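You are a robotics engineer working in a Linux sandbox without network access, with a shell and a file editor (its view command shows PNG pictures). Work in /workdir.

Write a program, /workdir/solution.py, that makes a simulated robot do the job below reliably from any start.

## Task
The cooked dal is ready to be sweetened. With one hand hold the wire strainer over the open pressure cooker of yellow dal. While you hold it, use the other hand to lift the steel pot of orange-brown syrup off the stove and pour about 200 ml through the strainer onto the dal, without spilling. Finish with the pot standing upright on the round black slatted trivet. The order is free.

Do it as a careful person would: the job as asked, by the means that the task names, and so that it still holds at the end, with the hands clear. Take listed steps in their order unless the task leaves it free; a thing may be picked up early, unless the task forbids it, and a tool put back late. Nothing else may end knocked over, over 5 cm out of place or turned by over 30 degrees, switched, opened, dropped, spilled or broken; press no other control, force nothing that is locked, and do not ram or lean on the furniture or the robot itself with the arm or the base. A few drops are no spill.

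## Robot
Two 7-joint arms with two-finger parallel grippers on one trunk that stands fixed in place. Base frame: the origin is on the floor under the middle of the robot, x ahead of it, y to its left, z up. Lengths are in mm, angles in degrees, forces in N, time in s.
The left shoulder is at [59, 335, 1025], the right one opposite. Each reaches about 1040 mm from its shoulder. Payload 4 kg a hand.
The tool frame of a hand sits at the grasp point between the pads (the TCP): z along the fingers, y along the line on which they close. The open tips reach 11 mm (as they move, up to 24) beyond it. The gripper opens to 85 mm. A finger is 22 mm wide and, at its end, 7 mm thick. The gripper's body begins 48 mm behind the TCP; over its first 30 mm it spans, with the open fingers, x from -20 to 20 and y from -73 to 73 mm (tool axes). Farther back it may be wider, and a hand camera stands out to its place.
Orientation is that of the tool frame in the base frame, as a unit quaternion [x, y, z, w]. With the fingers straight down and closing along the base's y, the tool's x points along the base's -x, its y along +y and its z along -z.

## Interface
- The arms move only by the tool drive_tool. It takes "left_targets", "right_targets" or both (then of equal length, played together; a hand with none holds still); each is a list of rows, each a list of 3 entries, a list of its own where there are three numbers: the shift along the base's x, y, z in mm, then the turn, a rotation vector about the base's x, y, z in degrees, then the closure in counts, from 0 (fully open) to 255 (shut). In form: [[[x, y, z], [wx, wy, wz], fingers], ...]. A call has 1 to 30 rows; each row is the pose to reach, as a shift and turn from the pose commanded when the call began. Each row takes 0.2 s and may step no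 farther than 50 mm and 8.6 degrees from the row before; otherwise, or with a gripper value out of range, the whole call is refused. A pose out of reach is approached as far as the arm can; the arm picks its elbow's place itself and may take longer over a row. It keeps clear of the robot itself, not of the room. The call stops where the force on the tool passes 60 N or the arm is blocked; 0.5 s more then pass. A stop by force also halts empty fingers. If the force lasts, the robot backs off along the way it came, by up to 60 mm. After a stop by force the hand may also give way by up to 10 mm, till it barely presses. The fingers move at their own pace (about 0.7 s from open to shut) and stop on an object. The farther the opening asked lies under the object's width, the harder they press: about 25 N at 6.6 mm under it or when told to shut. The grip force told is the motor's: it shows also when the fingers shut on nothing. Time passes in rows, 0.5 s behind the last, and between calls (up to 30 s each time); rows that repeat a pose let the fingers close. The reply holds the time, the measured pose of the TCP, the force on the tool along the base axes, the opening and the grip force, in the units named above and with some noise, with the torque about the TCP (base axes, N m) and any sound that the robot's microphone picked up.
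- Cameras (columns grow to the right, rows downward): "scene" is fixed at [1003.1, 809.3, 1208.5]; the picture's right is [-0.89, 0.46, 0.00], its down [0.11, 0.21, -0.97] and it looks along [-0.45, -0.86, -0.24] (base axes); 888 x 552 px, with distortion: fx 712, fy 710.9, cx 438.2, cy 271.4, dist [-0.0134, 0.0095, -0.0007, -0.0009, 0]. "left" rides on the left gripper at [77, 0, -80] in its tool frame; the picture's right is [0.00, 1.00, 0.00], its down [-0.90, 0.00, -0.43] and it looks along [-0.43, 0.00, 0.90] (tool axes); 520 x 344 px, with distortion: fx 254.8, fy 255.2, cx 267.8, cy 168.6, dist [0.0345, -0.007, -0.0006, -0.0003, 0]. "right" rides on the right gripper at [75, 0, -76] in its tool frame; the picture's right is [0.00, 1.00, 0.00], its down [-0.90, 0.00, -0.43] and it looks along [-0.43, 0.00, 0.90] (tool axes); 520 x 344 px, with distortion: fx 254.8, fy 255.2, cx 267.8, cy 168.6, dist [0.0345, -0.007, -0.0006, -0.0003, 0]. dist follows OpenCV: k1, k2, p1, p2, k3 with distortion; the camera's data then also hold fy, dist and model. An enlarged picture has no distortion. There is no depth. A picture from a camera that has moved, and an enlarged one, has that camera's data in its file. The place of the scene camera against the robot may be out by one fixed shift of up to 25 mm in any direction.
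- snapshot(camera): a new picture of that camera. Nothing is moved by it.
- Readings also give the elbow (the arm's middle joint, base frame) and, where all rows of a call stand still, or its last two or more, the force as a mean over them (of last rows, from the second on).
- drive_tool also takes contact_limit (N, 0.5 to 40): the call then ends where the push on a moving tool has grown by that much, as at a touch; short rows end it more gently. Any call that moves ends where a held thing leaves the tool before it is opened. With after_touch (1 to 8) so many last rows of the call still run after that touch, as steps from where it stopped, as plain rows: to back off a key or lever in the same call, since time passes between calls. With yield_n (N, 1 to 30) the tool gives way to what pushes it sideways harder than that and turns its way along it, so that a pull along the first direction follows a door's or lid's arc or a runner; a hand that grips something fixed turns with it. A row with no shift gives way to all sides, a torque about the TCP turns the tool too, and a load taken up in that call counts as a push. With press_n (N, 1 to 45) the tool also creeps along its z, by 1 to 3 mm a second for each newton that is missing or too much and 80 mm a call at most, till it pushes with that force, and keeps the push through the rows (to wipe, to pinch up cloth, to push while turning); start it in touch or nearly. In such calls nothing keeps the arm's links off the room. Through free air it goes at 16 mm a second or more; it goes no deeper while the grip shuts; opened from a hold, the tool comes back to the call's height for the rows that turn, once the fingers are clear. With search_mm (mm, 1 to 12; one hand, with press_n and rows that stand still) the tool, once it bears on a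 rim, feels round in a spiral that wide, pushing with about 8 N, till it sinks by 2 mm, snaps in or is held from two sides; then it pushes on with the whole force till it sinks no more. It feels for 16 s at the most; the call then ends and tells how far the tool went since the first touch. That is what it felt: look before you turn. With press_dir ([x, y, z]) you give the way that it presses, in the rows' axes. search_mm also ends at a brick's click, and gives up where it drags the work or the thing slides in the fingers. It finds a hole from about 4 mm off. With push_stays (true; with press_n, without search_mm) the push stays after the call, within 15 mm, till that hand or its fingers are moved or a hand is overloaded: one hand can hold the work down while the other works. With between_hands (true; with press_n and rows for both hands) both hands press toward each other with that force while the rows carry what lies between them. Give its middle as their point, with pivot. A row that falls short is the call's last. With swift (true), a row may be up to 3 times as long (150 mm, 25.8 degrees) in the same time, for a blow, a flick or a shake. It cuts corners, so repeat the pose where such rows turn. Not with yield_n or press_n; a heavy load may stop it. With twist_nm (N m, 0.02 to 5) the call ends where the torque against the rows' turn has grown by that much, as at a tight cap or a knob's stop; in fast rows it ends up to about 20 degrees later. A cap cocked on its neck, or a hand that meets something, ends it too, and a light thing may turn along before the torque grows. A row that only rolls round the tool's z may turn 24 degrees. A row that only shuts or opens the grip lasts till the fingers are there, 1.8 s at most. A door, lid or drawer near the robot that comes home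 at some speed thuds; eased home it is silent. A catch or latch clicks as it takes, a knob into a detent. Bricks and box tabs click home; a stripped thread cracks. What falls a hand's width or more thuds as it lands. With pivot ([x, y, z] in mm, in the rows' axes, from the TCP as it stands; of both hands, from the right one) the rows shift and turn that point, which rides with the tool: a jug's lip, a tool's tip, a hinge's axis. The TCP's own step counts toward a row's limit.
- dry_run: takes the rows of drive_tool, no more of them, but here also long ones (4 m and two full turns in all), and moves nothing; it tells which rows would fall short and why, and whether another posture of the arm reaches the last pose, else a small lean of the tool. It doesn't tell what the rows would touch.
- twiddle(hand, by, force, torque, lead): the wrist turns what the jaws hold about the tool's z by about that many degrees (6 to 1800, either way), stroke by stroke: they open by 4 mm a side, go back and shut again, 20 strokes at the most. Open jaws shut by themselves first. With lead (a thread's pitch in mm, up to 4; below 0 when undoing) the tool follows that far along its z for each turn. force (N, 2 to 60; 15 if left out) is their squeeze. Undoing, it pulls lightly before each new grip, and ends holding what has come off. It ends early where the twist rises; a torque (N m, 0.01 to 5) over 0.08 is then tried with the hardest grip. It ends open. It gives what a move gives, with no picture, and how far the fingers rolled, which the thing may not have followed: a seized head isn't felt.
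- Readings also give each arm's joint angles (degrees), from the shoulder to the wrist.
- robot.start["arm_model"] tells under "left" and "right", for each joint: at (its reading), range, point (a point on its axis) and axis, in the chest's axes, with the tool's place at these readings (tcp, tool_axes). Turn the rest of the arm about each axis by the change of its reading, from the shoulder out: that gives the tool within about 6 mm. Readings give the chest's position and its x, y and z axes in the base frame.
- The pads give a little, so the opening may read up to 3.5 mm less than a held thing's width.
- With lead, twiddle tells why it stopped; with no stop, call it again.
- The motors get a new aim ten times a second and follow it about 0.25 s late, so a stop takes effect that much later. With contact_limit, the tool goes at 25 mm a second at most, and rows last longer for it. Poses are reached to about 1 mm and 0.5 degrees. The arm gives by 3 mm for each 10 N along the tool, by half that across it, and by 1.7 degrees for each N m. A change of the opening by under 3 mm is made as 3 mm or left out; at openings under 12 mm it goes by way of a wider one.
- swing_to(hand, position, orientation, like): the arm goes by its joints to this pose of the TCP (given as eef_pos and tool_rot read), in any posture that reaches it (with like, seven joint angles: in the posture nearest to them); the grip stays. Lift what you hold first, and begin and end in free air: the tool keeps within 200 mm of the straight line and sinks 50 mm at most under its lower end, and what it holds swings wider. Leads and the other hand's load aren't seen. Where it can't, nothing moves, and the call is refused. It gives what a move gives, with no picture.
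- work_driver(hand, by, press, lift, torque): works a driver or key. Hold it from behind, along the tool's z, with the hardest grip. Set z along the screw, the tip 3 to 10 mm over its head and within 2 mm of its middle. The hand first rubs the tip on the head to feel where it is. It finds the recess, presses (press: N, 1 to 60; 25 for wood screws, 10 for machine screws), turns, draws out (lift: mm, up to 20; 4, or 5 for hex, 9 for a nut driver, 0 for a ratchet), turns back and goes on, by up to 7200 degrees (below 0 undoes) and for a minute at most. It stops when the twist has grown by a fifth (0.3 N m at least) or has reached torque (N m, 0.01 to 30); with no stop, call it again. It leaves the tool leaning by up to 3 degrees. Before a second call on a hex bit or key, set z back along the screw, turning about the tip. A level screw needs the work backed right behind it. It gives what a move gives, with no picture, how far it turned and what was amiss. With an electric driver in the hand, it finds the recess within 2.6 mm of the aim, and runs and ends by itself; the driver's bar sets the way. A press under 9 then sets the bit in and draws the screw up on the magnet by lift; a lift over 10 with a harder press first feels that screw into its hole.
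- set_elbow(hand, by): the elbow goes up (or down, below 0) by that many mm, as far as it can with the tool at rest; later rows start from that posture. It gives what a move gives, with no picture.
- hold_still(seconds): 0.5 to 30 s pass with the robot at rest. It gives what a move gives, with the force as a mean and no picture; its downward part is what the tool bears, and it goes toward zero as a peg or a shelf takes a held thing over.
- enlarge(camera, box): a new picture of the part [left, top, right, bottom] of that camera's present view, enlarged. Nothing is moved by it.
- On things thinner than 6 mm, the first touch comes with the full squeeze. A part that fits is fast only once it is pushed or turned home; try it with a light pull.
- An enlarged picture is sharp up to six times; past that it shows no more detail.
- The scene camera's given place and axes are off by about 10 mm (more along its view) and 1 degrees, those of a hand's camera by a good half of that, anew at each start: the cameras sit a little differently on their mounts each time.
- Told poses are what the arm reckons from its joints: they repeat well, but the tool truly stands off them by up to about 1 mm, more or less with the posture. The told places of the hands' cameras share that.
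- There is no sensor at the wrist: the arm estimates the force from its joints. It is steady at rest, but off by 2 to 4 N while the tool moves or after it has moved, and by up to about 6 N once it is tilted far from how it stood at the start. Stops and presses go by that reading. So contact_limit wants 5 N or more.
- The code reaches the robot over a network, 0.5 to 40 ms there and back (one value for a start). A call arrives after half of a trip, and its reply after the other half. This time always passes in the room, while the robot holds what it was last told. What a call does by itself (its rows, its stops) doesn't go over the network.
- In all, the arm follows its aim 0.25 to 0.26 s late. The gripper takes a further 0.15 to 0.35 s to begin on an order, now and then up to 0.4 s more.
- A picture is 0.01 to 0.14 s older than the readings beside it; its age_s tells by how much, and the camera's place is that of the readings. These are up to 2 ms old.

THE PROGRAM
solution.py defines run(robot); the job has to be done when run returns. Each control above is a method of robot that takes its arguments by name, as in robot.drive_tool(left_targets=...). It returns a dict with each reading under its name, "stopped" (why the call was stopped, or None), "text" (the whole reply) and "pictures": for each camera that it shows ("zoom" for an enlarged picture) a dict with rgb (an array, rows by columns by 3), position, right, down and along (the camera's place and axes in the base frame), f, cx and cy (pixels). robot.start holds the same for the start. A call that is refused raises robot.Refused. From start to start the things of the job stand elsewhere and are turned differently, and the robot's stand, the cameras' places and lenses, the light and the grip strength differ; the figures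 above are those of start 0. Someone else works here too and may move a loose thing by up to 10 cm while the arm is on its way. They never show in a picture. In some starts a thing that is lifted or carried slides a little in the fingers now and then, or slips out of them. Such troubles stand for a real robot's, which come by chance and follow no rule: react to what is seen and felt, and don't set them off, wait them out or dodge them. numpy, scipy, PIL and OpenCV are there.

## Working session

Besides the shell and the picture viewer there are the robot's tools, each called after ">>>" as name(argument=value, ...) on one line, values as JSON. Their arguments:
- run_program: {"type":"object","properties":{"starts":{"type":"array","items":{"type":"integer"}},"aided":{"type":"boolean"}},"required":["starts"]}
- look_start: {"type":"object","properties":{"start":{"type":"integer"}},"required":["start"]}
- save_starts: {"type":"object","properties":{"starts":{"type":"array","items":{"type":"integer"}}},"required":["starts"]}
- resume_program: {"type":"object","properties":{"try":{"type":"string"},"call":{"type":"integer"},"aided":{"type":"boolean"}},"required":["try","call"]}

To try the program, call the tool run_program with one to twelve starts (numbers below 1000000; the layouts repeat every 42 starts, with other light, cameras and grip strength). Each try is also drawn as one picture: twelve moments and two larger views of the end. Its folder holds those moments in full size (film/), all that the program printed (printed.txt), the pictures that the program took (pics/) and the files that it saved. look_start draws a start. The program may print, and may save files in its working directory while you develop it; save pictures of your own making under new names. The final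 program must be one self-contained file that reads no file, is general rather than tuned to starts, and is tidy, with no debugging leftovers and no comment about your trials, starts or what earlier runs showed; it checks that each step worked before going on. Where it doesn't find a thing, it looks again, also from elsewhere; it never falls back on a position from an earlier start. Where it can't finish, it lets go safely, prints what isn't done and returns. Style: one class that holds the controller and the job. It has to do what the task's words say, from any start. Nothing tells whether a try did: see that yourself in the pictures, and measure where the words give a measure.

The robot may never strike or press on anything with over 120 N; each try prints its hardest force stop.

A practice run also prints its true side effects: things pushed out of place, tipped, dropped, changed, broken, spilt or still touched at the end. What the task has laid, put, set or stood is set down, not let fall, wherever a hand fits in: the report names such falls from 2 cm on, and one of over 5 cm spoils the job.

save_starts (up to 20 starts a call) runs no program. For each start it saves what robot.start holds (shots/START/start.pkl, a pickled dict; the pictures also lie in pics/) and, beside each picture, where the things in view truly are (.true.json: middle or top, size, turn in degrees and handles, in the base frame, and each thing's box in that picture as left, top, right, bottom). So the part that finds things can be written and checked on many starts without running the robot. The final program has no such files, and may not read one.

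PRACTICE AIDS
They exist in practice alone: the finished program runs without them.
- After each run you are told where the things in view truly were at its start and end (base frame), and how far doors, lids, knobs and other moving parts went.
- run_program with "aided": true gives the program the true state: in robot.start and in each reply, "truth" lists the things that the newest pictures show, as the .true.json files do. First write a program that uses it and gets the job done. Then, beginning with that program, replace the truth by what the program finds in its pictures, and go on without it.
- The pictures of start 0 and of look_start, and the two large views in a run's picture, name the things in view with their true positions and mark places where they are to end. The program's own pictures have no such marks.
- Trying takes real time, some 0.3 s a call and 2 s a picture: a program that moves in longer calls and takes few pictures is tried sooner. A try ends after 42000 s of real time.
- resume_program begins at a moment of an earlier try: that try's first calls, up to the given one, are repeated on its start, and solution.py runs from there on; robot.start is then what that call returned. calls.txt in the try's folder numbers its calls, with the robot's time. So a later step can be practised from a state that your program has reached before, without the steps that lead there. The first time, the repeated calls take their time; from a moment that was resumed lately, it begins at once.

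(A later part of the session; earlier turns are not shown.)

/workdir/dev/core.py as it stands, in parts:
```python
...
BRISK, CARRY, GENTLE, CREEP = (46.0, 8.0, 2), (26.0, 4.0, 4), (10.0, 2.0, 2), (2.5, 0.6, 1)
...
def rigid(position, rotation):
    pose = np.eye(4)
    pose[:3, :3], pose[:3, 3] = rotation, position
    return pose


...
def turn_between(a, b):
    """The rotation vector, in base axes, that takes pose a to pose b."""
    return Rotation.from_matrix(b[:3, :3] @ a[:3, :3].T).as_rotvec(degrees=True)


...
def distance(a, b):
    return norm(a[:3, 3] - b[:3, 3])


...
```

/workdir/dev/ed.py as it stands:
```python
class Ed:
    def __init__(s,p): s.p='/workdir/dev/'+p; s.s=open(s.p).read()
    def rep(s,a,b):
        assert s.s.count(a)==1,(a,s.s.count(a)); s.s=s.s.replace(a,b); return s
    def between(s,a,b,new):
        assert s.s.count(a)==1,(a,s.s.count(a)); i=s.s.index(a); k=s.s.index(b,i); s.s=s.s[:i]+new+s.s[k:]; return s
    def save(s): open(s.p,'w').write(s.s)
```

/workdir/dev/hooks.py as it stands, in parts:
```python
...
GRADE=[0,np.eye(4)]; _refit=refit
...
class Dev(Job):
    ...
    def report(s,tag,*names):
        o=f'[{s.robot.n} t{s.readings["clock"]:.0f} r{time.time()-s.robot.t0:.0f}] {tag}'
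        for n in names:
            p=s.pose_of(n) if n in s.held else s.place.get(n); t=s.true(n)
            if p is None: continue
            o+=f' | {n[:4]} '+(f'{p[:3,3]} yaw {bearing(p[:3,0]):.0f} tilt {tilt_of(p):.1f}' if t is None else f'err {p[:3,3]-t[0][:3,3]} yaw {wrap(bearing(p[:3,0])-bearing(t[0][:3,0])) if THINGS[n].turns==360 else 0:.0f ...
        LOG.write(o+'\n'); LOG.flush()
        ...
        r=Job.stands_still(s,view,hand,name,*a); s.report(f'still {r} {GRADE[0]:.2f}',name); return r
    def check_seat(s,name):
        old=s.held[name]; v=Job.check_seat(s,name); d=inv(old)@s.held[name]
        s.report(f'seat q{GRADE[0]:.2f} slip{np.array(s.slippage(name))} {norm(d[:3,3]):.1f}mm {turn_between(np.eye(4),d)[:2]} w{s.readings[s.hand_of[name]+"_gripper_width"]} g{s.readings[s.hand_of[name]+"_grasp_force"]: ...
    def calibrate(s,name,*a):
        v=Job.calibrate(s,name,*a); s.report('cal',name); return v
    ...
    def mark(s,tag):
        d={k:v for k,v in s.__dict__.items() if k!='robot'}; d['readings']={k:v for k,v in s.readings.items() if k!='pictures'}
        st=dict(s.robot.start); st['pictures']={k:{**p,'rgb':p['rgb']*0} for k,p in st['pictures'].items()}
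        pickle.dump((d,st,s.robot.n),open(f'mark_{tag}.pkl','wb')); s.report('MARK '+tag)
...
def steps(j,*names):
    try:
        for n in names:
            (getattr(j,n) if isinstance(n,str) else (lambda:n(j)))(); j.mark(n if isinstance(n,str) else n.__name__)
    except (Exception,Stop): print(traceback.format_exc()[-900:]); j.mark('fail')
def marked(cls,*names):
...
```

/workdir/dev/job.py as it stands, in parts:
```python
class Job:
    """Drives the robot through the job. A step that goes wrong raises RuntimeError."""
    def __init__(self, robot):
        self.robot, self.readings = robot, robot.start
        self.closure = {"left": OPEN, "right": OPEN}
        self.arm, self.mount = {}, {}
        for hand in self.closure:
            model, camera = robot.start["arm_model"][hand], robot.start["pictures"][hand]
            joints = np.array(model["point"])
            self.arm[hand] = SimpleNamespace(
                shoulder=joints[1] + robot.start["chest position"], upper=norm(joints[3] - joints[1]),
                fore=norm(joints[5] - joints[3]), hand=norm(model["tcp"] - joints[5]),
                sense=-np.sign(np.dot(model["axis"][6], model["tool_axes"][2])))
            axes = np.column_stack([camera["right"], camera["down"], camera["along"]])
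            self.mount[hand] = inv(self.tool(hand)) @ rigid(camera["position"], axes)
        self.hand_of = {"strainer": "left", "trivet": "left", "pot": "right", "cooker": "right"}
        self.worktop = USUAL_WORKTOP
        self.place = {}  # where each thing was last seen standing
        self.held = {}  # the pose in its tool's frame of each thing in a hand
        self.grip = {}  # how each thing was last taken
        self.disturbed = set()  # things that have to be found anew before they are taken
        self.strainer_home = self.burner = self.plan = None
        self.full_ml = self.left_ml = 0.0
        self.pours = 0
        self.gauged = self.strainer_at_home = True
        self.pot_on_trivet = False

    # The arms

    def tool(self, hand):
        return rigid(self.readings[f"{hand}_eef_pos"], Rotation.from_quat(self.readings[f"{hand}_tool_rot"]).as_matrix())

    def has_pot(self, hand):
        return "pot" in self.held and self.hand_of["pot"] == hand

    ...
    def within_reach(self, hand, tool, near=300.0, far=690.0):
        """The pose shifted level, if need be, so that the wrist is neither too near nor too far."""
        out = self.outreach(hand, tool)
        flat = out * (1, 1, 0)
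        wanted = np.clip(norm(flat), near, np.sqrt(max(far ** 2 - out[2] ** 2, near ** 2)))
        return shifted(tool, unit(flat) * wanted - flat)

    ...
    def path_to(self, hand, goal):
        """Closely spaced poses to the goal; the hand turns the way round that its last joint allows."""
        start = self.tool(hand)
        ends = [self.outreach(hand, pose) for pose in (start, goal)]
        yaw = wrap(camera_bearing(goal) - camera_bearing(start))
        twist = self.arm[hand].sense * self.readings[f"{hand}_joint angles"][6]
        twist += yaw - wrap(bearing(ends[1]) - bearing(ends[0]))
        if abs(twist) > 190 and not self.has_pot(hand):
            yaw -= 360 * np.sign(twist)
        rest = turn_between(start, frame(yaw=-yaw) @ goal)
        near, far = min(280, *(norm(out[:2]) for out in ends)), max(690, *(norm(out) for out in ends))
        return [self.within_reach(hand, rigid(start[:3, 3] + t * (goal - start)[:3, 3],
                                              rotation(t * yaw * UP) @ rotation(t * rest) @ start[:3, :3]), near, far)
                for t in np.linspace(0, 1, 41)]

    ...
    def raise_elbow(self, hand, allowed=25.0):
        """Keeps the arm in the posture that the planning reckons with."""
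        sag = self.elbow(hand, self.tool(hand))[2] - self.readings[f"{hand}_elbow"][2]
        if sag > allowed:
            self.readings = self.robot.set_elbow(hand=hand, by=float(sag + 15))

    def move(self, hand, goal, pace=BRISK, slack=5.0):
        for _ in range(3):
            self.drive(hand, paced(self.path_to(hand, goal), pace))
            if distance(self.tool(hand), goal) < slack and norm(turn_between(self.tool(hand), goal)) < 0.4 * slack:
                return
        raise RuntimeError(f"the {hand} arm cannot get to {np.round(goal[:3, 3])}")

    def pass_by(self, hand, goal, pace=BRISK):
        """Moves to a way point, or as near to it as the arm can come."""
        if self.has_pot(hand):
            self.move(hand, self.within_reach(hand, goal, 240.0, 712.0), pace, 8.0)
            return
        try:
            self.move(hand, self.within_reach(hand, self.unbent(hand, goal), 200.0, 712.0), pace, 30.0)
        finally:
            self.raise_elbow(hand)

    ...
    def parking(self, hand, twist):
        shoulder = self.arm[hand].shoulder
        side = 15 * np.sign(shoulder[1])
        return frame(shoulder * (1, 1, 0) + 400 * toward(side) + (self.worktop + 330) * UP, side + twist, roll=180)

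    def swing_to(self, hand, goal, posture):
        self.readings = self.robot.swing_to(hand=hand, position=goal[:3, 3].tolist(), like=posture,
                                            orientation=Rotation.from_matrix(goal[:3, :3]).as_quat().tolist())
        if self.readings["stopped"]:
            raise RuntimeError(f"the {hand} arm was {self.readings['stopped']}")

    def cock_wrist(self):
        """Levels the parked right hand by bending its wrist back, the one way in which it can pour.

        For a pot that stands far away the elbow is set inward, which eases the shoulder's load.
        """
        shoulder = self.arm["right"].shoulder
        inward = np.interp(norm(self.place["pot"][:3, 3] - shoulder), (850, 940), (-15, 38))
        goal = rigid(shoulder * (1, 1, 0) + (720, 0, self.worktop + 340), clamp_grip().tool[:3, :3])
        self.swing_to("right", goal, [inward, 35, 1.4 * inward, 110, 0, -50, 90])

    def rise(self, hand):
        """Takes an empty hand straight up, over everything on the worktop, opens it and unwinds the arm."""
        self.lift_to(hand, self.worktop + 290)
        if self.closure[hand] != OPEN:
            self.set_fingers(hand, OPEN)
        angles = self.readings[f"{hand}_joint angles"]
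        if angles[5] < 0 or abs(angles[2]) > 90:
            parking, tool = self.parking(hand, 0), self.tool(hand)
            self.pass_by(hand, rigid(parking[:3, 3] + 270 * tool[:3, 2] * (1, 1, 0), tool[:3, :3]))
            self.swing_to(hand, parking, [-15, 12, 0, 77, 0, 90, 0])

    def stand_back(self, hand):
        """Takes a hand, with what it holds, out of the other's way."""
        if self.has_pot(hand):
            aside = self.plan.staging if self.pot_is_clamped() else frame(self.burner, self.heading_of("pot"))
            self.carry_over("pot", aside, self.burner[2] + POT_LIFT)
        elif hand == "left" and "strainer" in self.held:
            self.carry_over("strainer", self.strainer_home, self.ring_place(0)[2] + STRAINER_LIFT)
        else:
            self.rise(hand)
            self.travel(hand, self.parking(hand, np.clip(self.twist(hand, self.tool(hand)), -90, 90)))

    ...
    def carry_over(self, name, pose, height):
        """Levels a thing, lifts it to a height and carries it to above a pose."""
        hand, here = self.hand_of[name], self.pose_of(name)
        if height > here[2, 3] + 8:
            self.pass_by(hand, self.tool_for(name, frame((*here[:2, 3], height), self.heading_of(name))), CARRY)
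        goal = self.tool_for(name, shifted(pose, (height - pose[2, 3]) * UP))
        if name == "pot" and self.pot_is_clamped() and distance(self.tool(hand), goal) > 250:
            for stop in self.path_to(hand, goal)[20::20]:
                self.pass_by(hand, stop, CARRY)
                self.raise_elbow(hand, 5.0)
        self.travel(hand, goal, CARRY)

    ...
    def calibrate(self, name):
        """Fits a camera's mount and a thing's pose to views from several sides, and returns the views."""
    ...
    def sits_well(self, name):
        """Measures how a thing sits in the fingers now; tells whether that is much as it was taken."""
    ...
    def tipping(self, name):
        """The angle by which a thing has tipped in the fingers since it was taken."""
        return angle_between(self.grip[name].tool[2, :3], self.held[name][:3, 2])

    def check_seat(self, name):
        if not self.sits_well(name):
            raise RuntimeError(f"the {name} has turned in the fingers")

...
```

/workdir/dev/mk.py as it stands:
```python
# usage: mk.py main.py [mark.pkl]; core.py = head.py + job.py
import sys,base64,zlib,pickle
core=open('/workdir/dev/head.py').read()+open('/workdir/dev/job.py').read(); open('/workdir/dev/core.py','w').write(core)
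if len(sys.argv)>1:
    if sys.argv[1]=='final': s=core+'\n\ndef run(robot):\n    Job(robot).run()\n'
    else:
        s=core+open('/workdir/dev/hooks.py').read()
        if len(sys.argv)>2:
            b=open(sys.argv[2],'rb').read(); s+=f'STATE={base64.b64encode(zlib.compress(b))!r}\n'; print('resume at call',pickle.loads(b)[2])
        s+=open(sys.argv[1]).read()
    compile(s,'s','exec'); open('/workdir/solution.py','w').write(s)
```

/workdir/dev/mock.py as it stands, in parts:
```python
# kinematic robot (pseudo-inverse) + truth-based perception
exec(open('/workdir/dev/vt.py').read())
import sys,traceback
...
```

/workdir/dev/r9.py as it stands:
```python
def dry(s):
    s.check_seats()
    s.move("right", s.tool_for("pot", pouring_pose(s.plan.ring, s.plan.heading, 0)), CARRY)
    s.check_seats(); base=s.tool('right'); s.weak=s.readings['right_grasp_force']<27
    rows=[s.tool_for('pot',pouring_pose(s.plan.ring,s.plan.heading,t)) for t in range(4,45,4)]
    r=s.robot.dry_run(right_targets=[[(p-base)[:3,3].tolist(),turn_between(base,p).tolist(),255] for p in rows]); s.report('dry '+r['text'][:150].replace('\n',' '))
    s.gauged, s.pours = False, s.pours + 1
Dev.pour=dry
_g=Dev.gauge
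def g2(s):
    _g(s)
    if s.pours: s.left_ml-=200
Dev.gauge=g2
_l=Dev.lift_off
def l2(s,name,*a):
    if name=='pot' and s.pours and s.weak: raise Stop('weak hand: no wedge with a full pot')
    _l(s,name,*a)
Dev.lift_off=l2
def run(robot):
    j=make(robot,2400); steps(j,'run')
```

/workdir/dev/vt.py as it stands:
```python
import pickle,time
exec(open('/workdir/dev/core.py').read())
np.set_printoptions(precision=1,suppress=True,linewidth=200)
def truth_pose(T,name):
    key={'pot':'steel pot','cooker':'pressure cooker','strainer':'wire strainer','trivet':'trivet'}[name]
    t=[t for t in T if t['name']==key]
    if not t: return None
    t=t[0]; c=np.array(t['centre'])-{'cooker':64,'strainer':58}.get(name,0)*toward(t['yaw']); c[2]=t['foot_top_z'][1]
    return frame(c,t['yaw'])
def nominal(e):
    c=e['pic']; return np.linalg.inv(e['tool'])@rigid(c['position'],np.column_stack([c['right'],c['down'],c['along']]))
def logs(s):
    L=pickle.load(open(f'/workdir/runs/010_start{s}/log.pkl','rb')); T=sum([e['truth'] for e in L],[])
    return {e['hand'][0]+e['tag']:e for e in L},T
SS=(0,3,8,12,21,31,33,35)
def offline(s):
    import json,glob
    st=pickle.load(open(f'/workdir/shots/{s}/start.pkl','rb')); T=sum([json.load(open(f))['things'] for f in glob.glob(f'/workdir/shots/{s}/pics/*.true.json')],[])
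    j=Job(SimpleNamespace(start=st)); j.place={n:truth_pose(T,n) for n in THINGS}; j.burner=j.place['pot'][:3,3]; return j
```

```bash
cd /workdir && (python3 dev/mock.py $(seq 0 19) > /tmp/m1.txt 2>&1 & python3 dev/mock.py $(seq 20 39) > /tmp/m2.txt 2>&1; wait); cat /tmp/m1.txt /tmp/m2.txt | cut -c1-330
```

```text
0 221 l h60/100 clamp_pot/r:-tq=-35.8 line_up/r:limJ6=5.8 line_up/r:-tq=-35.6 return_strainer/l:limJ6=3.9
1 202 l h70/100 pinch_pot/l:-tq=-33.9
2 209 r h70/80
3 207 r h40/90 clamp_pot/l:limJ6=7.9 line_up/r:limJ6=5.1 return_strainer/l:limJ6=7.9 return_pot/r:limJ4=6.6
4 197 r h60/90
5 210 r h70/90 set_pot_down/l:limJ6=3.8 -/l:limJ6=0.3
6 199 l h60/60 survey/l:limJ7=6.6 line_up/r:limJ6=6.9 return_pot/r:limJ4=7.7 set_pot_down/l:limJ7=3.6
7 217 l h70/100 line_up/r:limJ6=0.2
8 204 r h50/110
9 209 r h70/80 set_pot_down/l:limJ6=1.4 -/l:limJ6=0.0
10 204 l h60/100 line_up/r:limJ4=7.5 return_pot/r:limJ4=7.6
Trouble: the right arm cannot get to [ 718. -466. 1130.].
Trouble: the right arm cannot get to [ 663.    8. 1142.].
Trouble: the right arm cannot get to [ 663.    8. 1142.].
Trouble: the right arm cannot get to [ 663.    8. 1142.].
Trouble: the right arm cannot get to [ 729.  -86. 1147.].
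Trouble: the right arm cannot get to [ 729.  -86. 1147.].
Trouble: the right arm cannot get to [ 729.  -86. 1147.].
Trouble: the right arm cannot get to [ 729.  -86. 1147.].
The amount poured is not measured.
11 387 r h70/110 gauge/r:limJ6=0.0 line_up/r:limJ6=7.6 return_pot/r:limJ7=1.5 pinch_pot/r:limJ6=3.6
12 206 l h50/100 line_up/r:limJ4=7.7 return_pot/r:limJ4=7.7
13 228 l h60/100 survey/l:limJ3=5.5 line_up/r:limJ6=5.1 return_strainer/l:limJ6=4.1 pinch_pot/l:-tq=-34.0
14 213 l h70/70 line_up/r:limJ4=7.6 return_pot/r:limJ4=7.6
15 214 l h80/80
16 196 r h70/80 set_pot_down/l:limJ6=5.9 -/l:limJ6=3.9
17 201 r h60/100 line_up/r:limJ6=5.2
18 217 r h50/100 clamp_pot/l:limJ6=4.2 line_up/r:limJ4=7.4 return_strainer/l:limJ6=0.1 return_pot/r:limJ4=7.9 -/l:limJ6=7.1
19 210 r h70/90 -/l:limJ6=5.0
20 207 r h50/100 line_up/r:limJ6=4.1
21 200 l h60/60 line_up/r:limJ4=7.1 return_pot/r:limJ4=7.8
22 196 r h70/80
23 211 r h70/80 -/l:limJ6=5.5
24 214 l h70/70 line_up/r:limJ4=7.7 return_pot/r:limJ4=7.7
25 211 l h70/80
26 210 r h70/80 set_pot_down/l:limJ6=2.1 -/l:limJ6=0.8
27 214 l h80/80 clamp_pot/r:-tq=-35.8 line_up/r:-tq=-35.6
28 216 l h70/110 pour/r:load=13.1 pinch_pot/l:-tq=-34.0
29 200 r h60/100
30 215 r h60/80 line_up/r:limJ6=2.6 return_pot/r:limJ4=7.7 -/l:limJ6=7.5
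31 220 l h70/100 survey/l:limJ3=5.0 line_up/r:limJ6=0.0 pour/r:limJ6=0.5 return_strainer/l:limJ6=6.6 return_pot/r:limJ6=1.3 set_pot_down/l:limJ7=0.3
32 216 r h50/100 line_up/r:limJ4=7.7 return_pot/r:limJ4=7.7 -/l:limJ6=7.2
33 232 r h60/100 clamp_pot/l:limJ6=7.5 return_strainer/l:limJ6=0.2 set_pot_down/l:limJ6=0.7
34 210 r h50/100 line_up/r:limJ6=2.8 return_pot/r:limJ4=7.7 set_pot_down/l:limJ6=4.1
35 206 l h60/90 line_up/r:limJ6=0.1
36 198 r h50/100 line_up/r:limJ4=7.3 return_pot/r:limJ4=7.4
37 199 r h70/80
38 213 l h80/80 clamp_pot/r:-tq=-35.8 line_up/r:-tq=-35.6
39 224 l h60/100 clamp_pot/r:-tq=-35.8 clamp_pot/l:limJ6=0.7 line_up/r:limJ6=5.8 line_up/r:-tq=-35.6 return_strainer/l:limJ6=0.1
```

```bash
cd /workdir && python3 dev/mock.py 0 v 2>&1 | grep -v "^    l " | sed -n '10,62p' | cut -c1-260
```

```text
    swing [ 24.  33.  36. 111.  10. -49.  65.]
    r clamp_pot>take>pass_by>move 10 [ 795.   37. 1090.] [ 62.  54.  45.  86. -43. -30.  91.]
    elbow [ 39.  47.   2.  85. -45. -48. 120.]
    r sweeten>clamp_pot>take>move 8 [795.  37. 984.] [ 39.  58.   2.  86. -39. -57. 110.]
    r sweeten>clamp_pot>take>move 4 [814.  39. 983.] [ 38.  59.   2.  82. -39. -55. 112.]
    r sweeten>clamp_pot>take>feel_toward 6 [859.  44. 981.] [ 36.  63.   3.  72. -40. -49. 115.]
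    r keep_trying>sweeten>clamp_pot>take 4 [859.  44. 981.] [ 36.  63.   3.  72. -40. -49. 115.]
    r keep_trying>sweeten>clamp_pot>lift_off 6 [ 859.   44. 1006.] [ 36.  61.   3.  72. -41. -47. 117.]
    r stand_back>carry_over>pass_by>move 4 [ 859.   44. 1029.] [ 36.  59.   3.  72. -42. -45. 118.]
    r stand_back>carry_over>pass_by>move 15 [ 667. -197. 1029.] [ -4.  40.   3. 125.  40. -78.  79.]
    r stand_back>carry_over>pass_by>move 15 [ 475. -437. 1029.] [ -43.   47.   18.  105.  109. -111.   68.]
    elbow [ -54.   46.    2.  105.  113. -102.   64.]
    r keep_trying>sweeten>pour>move 6 [ 512. -374. 1015.] [-47.  47.  -1. 110. 106. -94.  67.]
    r keep_trying>sweeten>pour>tilt_pot 10 [ 511. -375. 1048.] [-37.  26.   6. 105. 117. -82.  43.]
    r keep_trying>sweeten>pour>tilt_pot 13 [ 516. -367. 1066.] [-30.  20.   8. 100. 126. -78.  29.]
    r keep_trying>sweeten>pour>tilt_pot 4 [ 517. -364. 1070.] [-28.  19.   8.  99. 128. -77.  25.]
    r keep_trying>sweeten>pour>tilt_pot 15 [ 512. -374. 1015.] [-47.  47.  -0. 110. 106. -94.  67.]
    r stand_back>carry_over>pass_by>move 4 [ 512. -374. 1029.] [-47.  45.  -1. 110. 106. -95.  65.]
    r carry_over>travel>pass_by>move 6 [ 475. -437. 1029.] [ -54.   46.    2.  105.  113. -102.   64.]
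    r return_pot>carry_over>pass_by>move 15 [ 662. -199. 1029.] [-16.  41. -14. 126.  40. -72.  88.]
    elbow [ -5.  40.   2. 126.  41. -78.  80.]
    r return_pot>carry_over>pass_by>move 15 [ 848.   39. 1029.] [ 36.  57.   3.  75. -41. -47. 117.]
    r clear_hands>return_pot>lower_onto>move 5 [848.  39. 993.] [ 36.  61.   2.  75. -39. -50. 114.]
    r clear_hands>return_pot>lower_onto>feel_toward 7 [848.  39. 976.] [ 36.  63.   2.  75. -38. -51. 113.]
    r sweeten>clear_hands>return_pot>let_go 4 [848.  39. 976.] [ 36.  63.   2.  75. -38. -51. 113.]
    r return_pot>let_go>pass_by>move 8 [784.  32. 979.] [ 39.  58.   1.  89. -38. -59. 109.]
    r rise>lift_to>pass_by>move 4 [ 784.   32. 1090.] [ 39.  46.   2.  88. -44. -50. 119.]
    r return_pot>rise>pass_by>move 11 [ 717. -410. 1130.] [-15.  27.   4. 119.  29. -58.  72.]
    swing [-16.  12.   0.  77.  -0.  91.   1.]
    r gauge>calibrate>pass_by>move 13 [ 670.   17. 1153.] [  47.   32.    4.   64.   42.   58. -122.]
    r gauge>calibrate>pass_by>move 8 [ 771.  -29. 1154.] [-15.  41. -55.  75.  27.  17. -50.]
    elbow [ 15.  31.   2.  76. -66.  28.  19.]
    r gauge>calibrate>pass_by>move 9 [ 782.  -20. 1150.] [ 30.  36.  19.  56. -25.  44.  27.]
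    r gauge>calibrate>pass_by>move 10 [ 779.  -39. 1150.] [ 16.  34.  -1.  60. -21.  39.  94.]
    r stand_back>travel>pass_by>move 13 [ 449. -438. 1130.] [ 0. 12. 21. 78. -4. 91. 89.]
    r set_pot_down>watch_trivet>pass_by>move 10 [ 586. -106. 1046.] [ -3.  28.   2. 103. -77.  61. 123.]
    r rise>lift_to>pass_by>move 2 [ 586. -106. 1090.] [ -2.  24.   3.  99. -73.  64. 115.]
0 221 l h60/100 clamp_pot/r:-tq=-35.8[36, 63, 3, 72, -40, -49, 115] line_up/r:limJ6=5.8[-43, 47, 18, 105, 109, -111, 68] line_up/r:-tq=-35.6[36, 60, 3, 72, -41, -47, 117] return_strainer/l:limJ6=3.9[29, 46, 11, 35, -15, 113, -27]
```

```bash
cd /workdir && python3 dev/mock.py 11 v 2>&1 | grep -v "^    l " | sed -n '10,56p' | cut -c1-200
```

```text
    swing [ -2.  30.  -2. 110.   1. -47.  90.]
    r clamp_pot>take>pass_by>move 9 [ 745.   13. 1090.] [ 44.  46.  -2.  87. -61. -62. 131.]
    r sweeten>clamp_pot>take>move 8 [745.  13. 984.] [ 44.  57.  -1.  88. -57. -68. 119.]
    r sweeten>clamp_pot>take>move 4 [764.  11. 983.] [ 43.  58.  -1.  85. -56. -66. 120.]
    r sweeten>clamp_pot>take>feel_toward 6 [809.   6. 981.] [ 40.  61.  -0.  78. -55. -61. 123.]
    r keep_trying>sweeten>clamp_pot>take 4 [809.   6. 981.] [ 40.  61.  -0.  78. -55. -61. 123.]
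    r keep_trying>sweeten>clamp_pot>lift_off 6 [ 809.    6. 1006.] [ 40.  58.  -0.  78. -56. -60. 125.]
    r stand_back>carry_over>pass_by>move 4 [ 809.    6. 1029.] [ 40.  56.  -0.  78. -57. -59. 127.]
    r stand_back>carry_over>pass_by>move 13 [ 668. -180. 1029.] [  0.  40.   4. 126.  36. -78.  80.]
    r stand_back>carry_over>pass_by>move 13 [ 527. -366. 1030.] [ -33.   49.   15.   99.  105. -109.   62.]
    elbow [ -41.   48.    2.   98.  109. -101.   59.]
    r keep_trying>sweeten>pour>move 6 [ 552. -298. 1015.] [-34.  49.  -1. 103. 103. -94.  62.]
    r keep_trying>sweeten>pour>tilt_pot 10 [ 551. -299. 1048.] [-25.  30.   7.  98. 116. -83.  40.]
    r keep_trying>sweeten>pour>tilt_pot 13 [ 555. -290. 1066.] [-18.  24.   9.  93. 125. -79.  26.]
    r keep_trying>sweeten>pour>tilt_pot 4 [ 556. -287. 1070.] [-16.  23.  10.  92. 127. -78.  23.]
    r keep_trying>sweeten>pour>tilt_pot 15 [ 552. -298. 1015.] [-34.  49.  -1. 103. 103. -94.  62.]
    r stand_back>carry_over>pass_by>move 4 [ 552. -298. 1029.] [-34.  47.  -1. 103. 103. -95.  61.]
    r carry_over>travel>pass_by>move 6 [ 527. -366. 1029.] [ -41.   48.    2.   98.  109. -101.   59.]
    r return_pot>carry_over>pass_by>move 13 [ 662. -182. 1029.] [-11.  41. -11. 127.  36. -74.  88.]
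    r return_pot>carry_over>pass_by>move 13 [ 798.    2. 1029.] [ 33.  56. -13.  81. -52. -66. 131.]
    r clear_hands>return_pot>lower_onto>move 5 [798.   2. 993.] [ 33.  60. -12.  81. -50. -68. 127.]
    r clear_hands>return_pot>lower_onto>feel_toward 7 [798.   2. 976.] [ 33.  61. -12.  80. -49. -69. 126.]
    r sweeten>clear_hands>return_pot>let_go 4 [798.   2. 976.] [ 33.  61. -12.  80. -49. -69. 126.]
    r return_pot>let_go>pass_by>move 8 [733.   8. 979.] [ 37.  58. -14.  90. -52. -76. 122.]
    r rise>lift_to>pass_by>move 4 [ 733.    8. 1090.] [ 36.  46. -16.  89. -57. -70. 134.]
    r return_pot>rise>pass_by>move 30 [ 535. -261. 1097.] [  53.   73.   68.   50. -157. -114.  173.]
    r return_pot>rise>pass_by>move 16 [ 532. -308. 1086.] [  48.   75.   70.   51. -160. -114.  173.]
    r return_pot>rise>pass_by>move 30 [ 521. -328. 1090.] [  47.   74.   71.   53. -160. -114.  173.]
    r return_pot>rise>pass_by>move 3 [ 498. -359. 1083.] [  44.   75.   74.   57. -163. -114.  173.]
    r return_pot>rise>pass_by>move 30 [ 487. -377. 1085.] [  43.   75.   74.   58. -163. -114.  173.]
    r return_pot>rise>pass_by>move 2 [ 462. -405. 1078.] [  39.   76.   77.   62. -166. -114.  173.]
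    elbow [  37.   71.   64.   62. -158. -116.  165.]
Trouble: the right arm cannot get to [ 718. -466. 1130.].
    r gauge>calibrate>pass_by>move 17 [ 465. -393. 1115.] [  40.   67.   74.   58. -166. -117.  171.]
    r gauge>calibrate>pass_by>move 15 [ 462. -395. 1133.] [  40.   63.   75.   58. -166. -117.  171.]
    r gauge>calibrate>pass_by>move 15 [ 459. -397. 1150.] [  40.   60.   75.   58. -166. -117.  171.]
    elbow [  40.   60.   75.   58. -166. -117.  171.]
Trouble: the right arm cannot get to [ 663.    8. 1142.].
    r gauge>calibrate>pass_by>move 15 [ 455. -400. 1166.] [  40.   57.   75.   57. -166. -117.  171.]
    r gauge>calibrate>pass_by>move 14 [ 450. -403. 1182.] [  41.   53.   75.   57. -166. -117.  171.]
    r gauge>calibrate>pass_by>move 14 [ 445. -407. 1198.] [  41.   50.   75.   56. -166. -117.  171.]
    elbow [  41.   50.   75.   56. -166. -117.  171.]
Trouble: the right arm cannot get to [ 663.    8. 1142.].
    r gauge>calibrate>pass_by>move 13 [ 440. -412. 1213.] [  41.   47.   76.   56. -166. -117.  171.]
    r gauge>calibrate>pass_by>move 13 [ 434. -417. 1228.] [  42.   44.   76.   55. -166. -117.  171.]
    r gauge>calibrate>pass_by>move 13 [ 428. -422. 1242.] [  42.   41.   76.   55. -166. -117.  171.]
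    elbow [  42.   41.   76.   55. -166. -117.  171.]
```

```bash
cd /workdir && cat > /tmp/e.py <<'E'
import sys; sys.path.insert(0,'/workdir/dev')
from ed import Ed
e=Ed('job.py')
e.rep('''        self.pot_on_trivet = False

    # The arms''','''        self.pot_on_trivet = False
        self.cocked = {"left": False, "right": False}

    # The arms''')
e.rep('''        if abs(twist) > 190 and not self.has_pot(hand):''','''        if abs(twist) > 190 and not self.has_pot(hand) and not self.cocked[hand]:''')
e.rep('''        if self.has_pot(hand):
            self.move(hand, self.within_reach(hand, goal, 240.0, 712.0), pace, 8.0)''','''        if self.has_pot(hand) or self.cocked[hand]:
            self.move(hand, self.within_reach(hand, goal, 240.0, 712.0), pace, 8.0)''')
e.rep('''        self.swing_to("right", goal, [inward, 35, 1.4 * inward, 110, 0, -50, 90])
''','''        self.swing_to("right", goal, [inward, 35, 1.4 * inward, 110, 0, -50, 90])
        self.cocked["right"] = True
''')
e.between('''        angles = self.readings[f"{hand}_joint angles"]
        if angles[5] < 0''','''    def stand_back''','''        parking, tool, angles = self.parking(hand, 0), self.tool(hand), self.readings[f"{hand}_joint angles"]
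        if self.cocked[hand]:
            self.pass_by(hand, rigid(parking[:3, 3] + 270 * tool[:3, 2] * (1, 1, 0), tool[:3, :3]))
        if min(angles[1], angles[5]) < 0 or abs(angles[2]) > 90:
            self.swing_to(hand, parking, [-15, 12, 0, 77, 0, 90, 0])
        self.cocked[hand] = False

''')
e.save()
E
python3 /tmp/e.py && python3 dev/mk.py && (python3 dev/mock.py $(seq 0 19) > /tmp/m1.txt 2>&1 & python3 dev/mock.py $(seq 20 39) > /tmp/m2.txt 2>&1; wait); cat /tmp/m1.txt /tmp/m2.txt | sed -E 's/ [a-z_-]+\/[lr]:limJ[46]=[4-7]\.[0-9]//g' | cut -c1-330
```

```text
0 221 l h60/100 return_strainer/l:limJ6=3.9
1 199 l h70/100 pinch_pot/l:-tq=-33.9
2 209 r h70/80
3 207 r h40/90
4 196 r h60/90
5 210 r h70/90 set_pot_down/l:limJ6=3.8 -/l:limJ6=0.3
6 198 l h60/60 survey/l:limJ7=4.0 set_pot_down/l:limJ7=3.8
7 217 l h70/100 line_up/r:limJ6=0.2
8 204 r h50/110
9 209 r h70/80 set_pot_down/l:limJ6=1.4 -/l:limJ6=0.0
10 204 l h60/100
11 198 r h70/110
12 206 l h50/100
13 221 l h60/100 pinch_pot/l:-tq=-34.0
14 213 l h70/70
15 214 l h80/80
16 196 r h70/80 -/l:limJ6=3.9
17 200 r h60/100
18 217 r h50/100 return_strainer/l:limJ6=0.1
19 210 r h70/90
20 207 r h50/100
21 200 l h60/60
22 195 r h70/80
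23 208 r h70/80
24 214 l h70/70
25 211 l h70/80
26 210 r h70/80 set_pot_down/l:limJ6=2.1 -/l:limJ6=0.8
27 210 l h80/80
28 216 l h70/110 pour/r:load=13.1 pinch_pot/l:-tq=-34.0
29 200 r h60/100
30 215 r h60/80 line_up/r:limJ6=2.6
31 214 l h70/100 line_up/r:limJ6=0.0 pour/r:limJ6=0.5 return_pot/r:limJ6=1.3 set_pot_down/l:limJ7=0.3
32 216 r h50/100
33 232 r h60/100 return_strainer/l:limJ6=0.2 set_pot_down/l:limJ6=0.7
34 210 r h50/100 line_up/r:limJ6=2.8
35 206 l h60/90 line_up/r:limJ6=0.1
36 198 r h50/100
37 199 r h70/80
38 210 l h80/80
39 224 l h60/100 clamp_pot/l:limJ6=0.7 return_strainer/l:limJ6=0.1
```

```bash
cd /workdir && for n in 31 7 35; do python3 dev/mock.py $n v 2>&1 | grep -v "^    l " | grep -A13 "r keep_trying>sweeten>clamp_pot>lift_off" | cut -c1-200; done
```

```text
    r keep_trying>sweeten>clamp_pot>lift_off 6 [ 809.   44. 1006.] [ 44.  57.  11.  83. -42. -50. 108.]
    r stand_back>carry_over>pass_by>move 4 [ 809.   44. 1029.] [ 44.  55.  11.  83. -43. -48. 110.]
    r stand_back>carry_over>pass_by>move 14 [ 652. -184. 1029.] [  3.  41.  14. 126.  46. -84.  73.]
    r stand_back>carry_over>pass_by>move 14 [ 495. -411. 1029.] [ -35.   51.   22.   97.  108. -117.   65.]
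    elbow [ -35.   51.   22.   97.  108. -117.   65.]
    r keep_trying>sweeten>pour>move 6 [ 520. -343. 1015.] [ -28.   50.   19.  103.  103. -110.   67.]
    r keep_trying>sweeten>pour>tilt_pot 10 [ 520. -344. 1048.] [-17.  32.  29. 100. 114. -97.  48.]
    r keep_trying>sweeten>pour>tilt_pot 13 [ 523. -335. 1066.] [ -9.  25.  32.  95. 121. -91.  36.]
    r keep_trying>sweeten>pour>tilt_pot 4 [ 524. -332. 1070.] [ -6.  24.  33.  94. 123. -89.  33.]
    r keep_trying>sweeten>pour>tilt_pot 15 [ 520. -343. 1015.] [ -28.   50.   19.  103.  103. -110.   67.]
    r stand_back>carry_over>pass_by>move 4 [ 520. -343. 1029.] [ -28.   48.   20.  103.  103. -111.   65.]
    r carry_over>travel>pass_by>move 6 [ 495. -411. 1029.] [ -36.   50.   21.   97.  109. -117.   64.]
    r return_pot>carry_over>pass_by>move 14 [ 647. -186. 1029.] [ -2.  40.   9. 126.  47. -82.  76.]
    r return_pot>carry_over>pass_by>move 14 [ 798.   39. 1029.] [ 41.  53.   6.  85. -42. -52. 112.]
    r keep_trying>sweeten>clamp_pot>lift_off 6 [ 809.   44. 1006.] [ 43.  57.  10.  83. -42. -50. 109.]
    r stand_back>carry_over>pass_by>move 4 [ 809.   44. 1029.] [ 44.  55.  11.  83. -43. -48. 111.]
    r stand_back>carry_over>pass_by>move 14 [ 645. -181. 1029.] [  3.  41.  13. 127.  46. -85.  74.]
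    r stand_back>carry_over>pass_by>move 14 [ 482. -406. 1029.] [ -35.   50.   22.  100.  110. -117.   67.]
    elbow [ -48.   48.    2.   99.  116. -105.   61.]
    r keep_trying>sweeten>pour>move 6 [ 507. -337. 1015.] [-42.  48.  -1. 105. 110. -97.  65.]
    r keep_trying>sweeten>pour>tilt_pot 10 [ 506. -338. 1048.] [-33.  28.   6. 102. 120. -86.  44.]
    r keep_trying>sweeten>pour>tilt_pot 13 [ 509. -329. 1066.] [-26.  22.   8.  98. 128. -82.  31.]
    r keep_trying>sweeten>pour>tilt_pot 4 [ 511. -326. 1070.] [-24.  20.   8.  96. 130. -81.  28.]
    r keep_trying>sweeten>pour>tilt_pot 15 [ 507. -337. 1015.] [-42.  48.  -0. 105. 110. -97.  65.]
    r stand_back>carry_over>pass_by>move 4 [ 507. -337. 1029.] [-42.  46.  -1. 105. 110. -98.  63.]
    r carry_over>travel>pass_by>move 6 [ 482. -406. 1029.] [ -48.   48.    2.   99.  116. -105.   62.]
    r return_pot>carry_over>pass_by>move 14 [ 640. -184. 1030.] [-16.  41. -12. 127.  47. -74.  86.]
    r return_pot>carry_over>pass_by>move 14 [ 798.   39. 1029.] [ 30.  55. -14.  85. -38. -59. 124.]
    r keep_trying>sweeten>clamp_pot>lift_off 6 [ 809.   44. 1006.] [ 43.  57.  10.  83. -42. -50. 109.]
    r stand_back>carry_over>pass_by>move 4 [ 809.   44. 1029.] [ 43.  55.  10.  83. -43. -48. 111.]
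    r stand_back>carry_over>pass_by>move 15 [ 618. -178. 1029.] [  7.  39.  14. 135.  37. -88.  79.]
    r stand_back>carry_over>pass_by>move 15 [ 428. -400. 1029.] [ -36.   46.   31.  117.  113. -117.   80.]
    elbow [-57.  43.   1. 116. 117. -99.  72.]
    r keep_trying>sweeten>pour>move 6 [ 464. -337. 1016.] [-49.  44.  -2. 121. 108. -91.  75.]
    r keep_trying>sweeten>pour>tilt_pot 10 [ 463. -338. 1048.] [-40.  20.   3. 116. 118. -79.  47.]
    r keep_trying>sweeten>pour>tilt_pot 13 [ 468. -330. 1066.] [-33.  13.   3. 111. 126. -74.  30.]
    r keep_trying>sweeten>pour>tilt_pot 4 [ 470. -327. 1070.] [-31.  11.   3. 109. 129. -73.  26.]
    r keep_trying>sweeten>pour>tilt_pot 15 [ 464. -337. 1015.] [-49.  44.  -2. 121. 108. -91.  75.]
    r stand_back>carry_over>pass_by>move 4 [ 464. -337. 1029.] [-49.  41.  -2. 121. 108. -92.  73.]
    r carry_over>travel>pass_by>move 6 [ 428. -400. 1029.] [-57.  43.   2. 116. 117. -99.  72.]
    r return_pot>carry_over>pass_by>move 15 [ 613. -181. 1029.] [-16.  40. -17. 135.  36. -77.  95.]
    elbow [ -3.  39.   2. 136.  37. -84.  86.]
```

```bash
cd /workdir && cat > /tmp/e.py <<'E'
import sys; sys.path.insert(0,'/workdir/dev')
from ed import Ed
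e=Ed('job.py')
e.rep('''[20::20]:
                self.pass_by(hand, stop, CARRY)
                self.raise_elbow(hand, 5.0)''','''[26::14]:
                self.pass_by(hand, stop, CARRY)
                self.raise_elbow(hand, 3.0)''')
e.save()
h=Ed('hooks.py')
h.between("    def check_seat(s,name):","    def calibrate(s,name,*a):",'''    def sits_well(s,name):
        old=s.held[name]; v=Job.sits_well(s,name); d=inv(old)@s.held[name]
        s.report(f'seat {v} q{GRADE[0]:.2f} tip{s.tipping(name):.1f} off{distance(inv(s.held[name]),s.grip[name].tool):.1f} d{norm(d[:3,3]):.1f}mm {turn_between(np.eye(4),d)[:2]} w{s.readings[s.hand_of[name]+"_gripper_width"]} g{s.readings[s.hand_of[name]+"_grasp_force"]:.0f}',name); return v
''')
h.rep("except (Exception,Stop): print(traceback.format_exc()[-900:]); j.mark('fail')","except Stop as e: print('STOP',e); j.mark('fail')\n    except Exception: print(traceback.format_exc()[-500:]); j.mark('fail')")
h.save()
E
python3 /tmp/e.py && python3 dev/mk.py && (python3 dev/mock.py $(seq 0 19) > /tmp/m1.txt 2>&1 & python3 dev/mock.py $(seq 20 39) > /tmp/m2.txt 2>&1; wait); cat /tmp/m1.txt /tmp/m2.txt | sed -E 's/ [a-z_-]+\/[lr]:limJ[46]=[4-7]\.[0-9]//g' | awk 'NF>4' | cut -c1-330
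```

```text
0 221 l h60/100 return_strainer/l:limJ6=3.9
1 199 l h70/100 pinch_pot/l:-tq=-33.9
5 212 r h70/90 set_pot_down/l:limJ6=3.8 -/l:limJ6=0.3
6 200 l h60/60 survey/l:limJ7=4.0 set_pot_down/l:limJ7=3.8
9 213 r h70/80 set_pot_down/l:limJ6=1.4 -/l:limJ6=0.0
10 204 l h60/100 return_pot/r:-step=-11.0
13 222 l h60/100 pinch_pot/l:-tq=-34.0
14 213 l h70/70 return_pot/r:-step=-11.0
16 200 r h70/80 -/l:limJ6=3.9
18 217 r h50/100 return_strainer/l:limJ6=0.1
24 214 l h70/70 return_pot/r:-step=-11.1
26 214 r h70/80 set_pot_down/l:limJ6=2.1 -/l:limJ6=0.8
28 216 l h70/110 pour/r:load=13.1 pinch_pot/l:-tq=-34.0
30 215 r h60/80 line_up/r:limJ6=2.5 return_pot/r:limJ4=8.0
31 218 l h70/100 set_pot_down/l:limJ7=0.3
33 232 r h60/100 return_strainer/l:limJ6=0.2 set_pot_down/l:limJ6=0.7
34 209 r h50/100 line_up/r:limJ6=2.8 return_pot/r:limJ4=8.0
39 225 l h60/100 clamp_pot/l:limJ6=0.7 return_strainer/l:limJ6=0.1
```

```bash
cd /workdir && python3 dev/mk.py dev/r9.py && cp dev/job.py dev/job_v4.py && cp dev/head.py dev/head_v4.py
```

```text
(no output)
```

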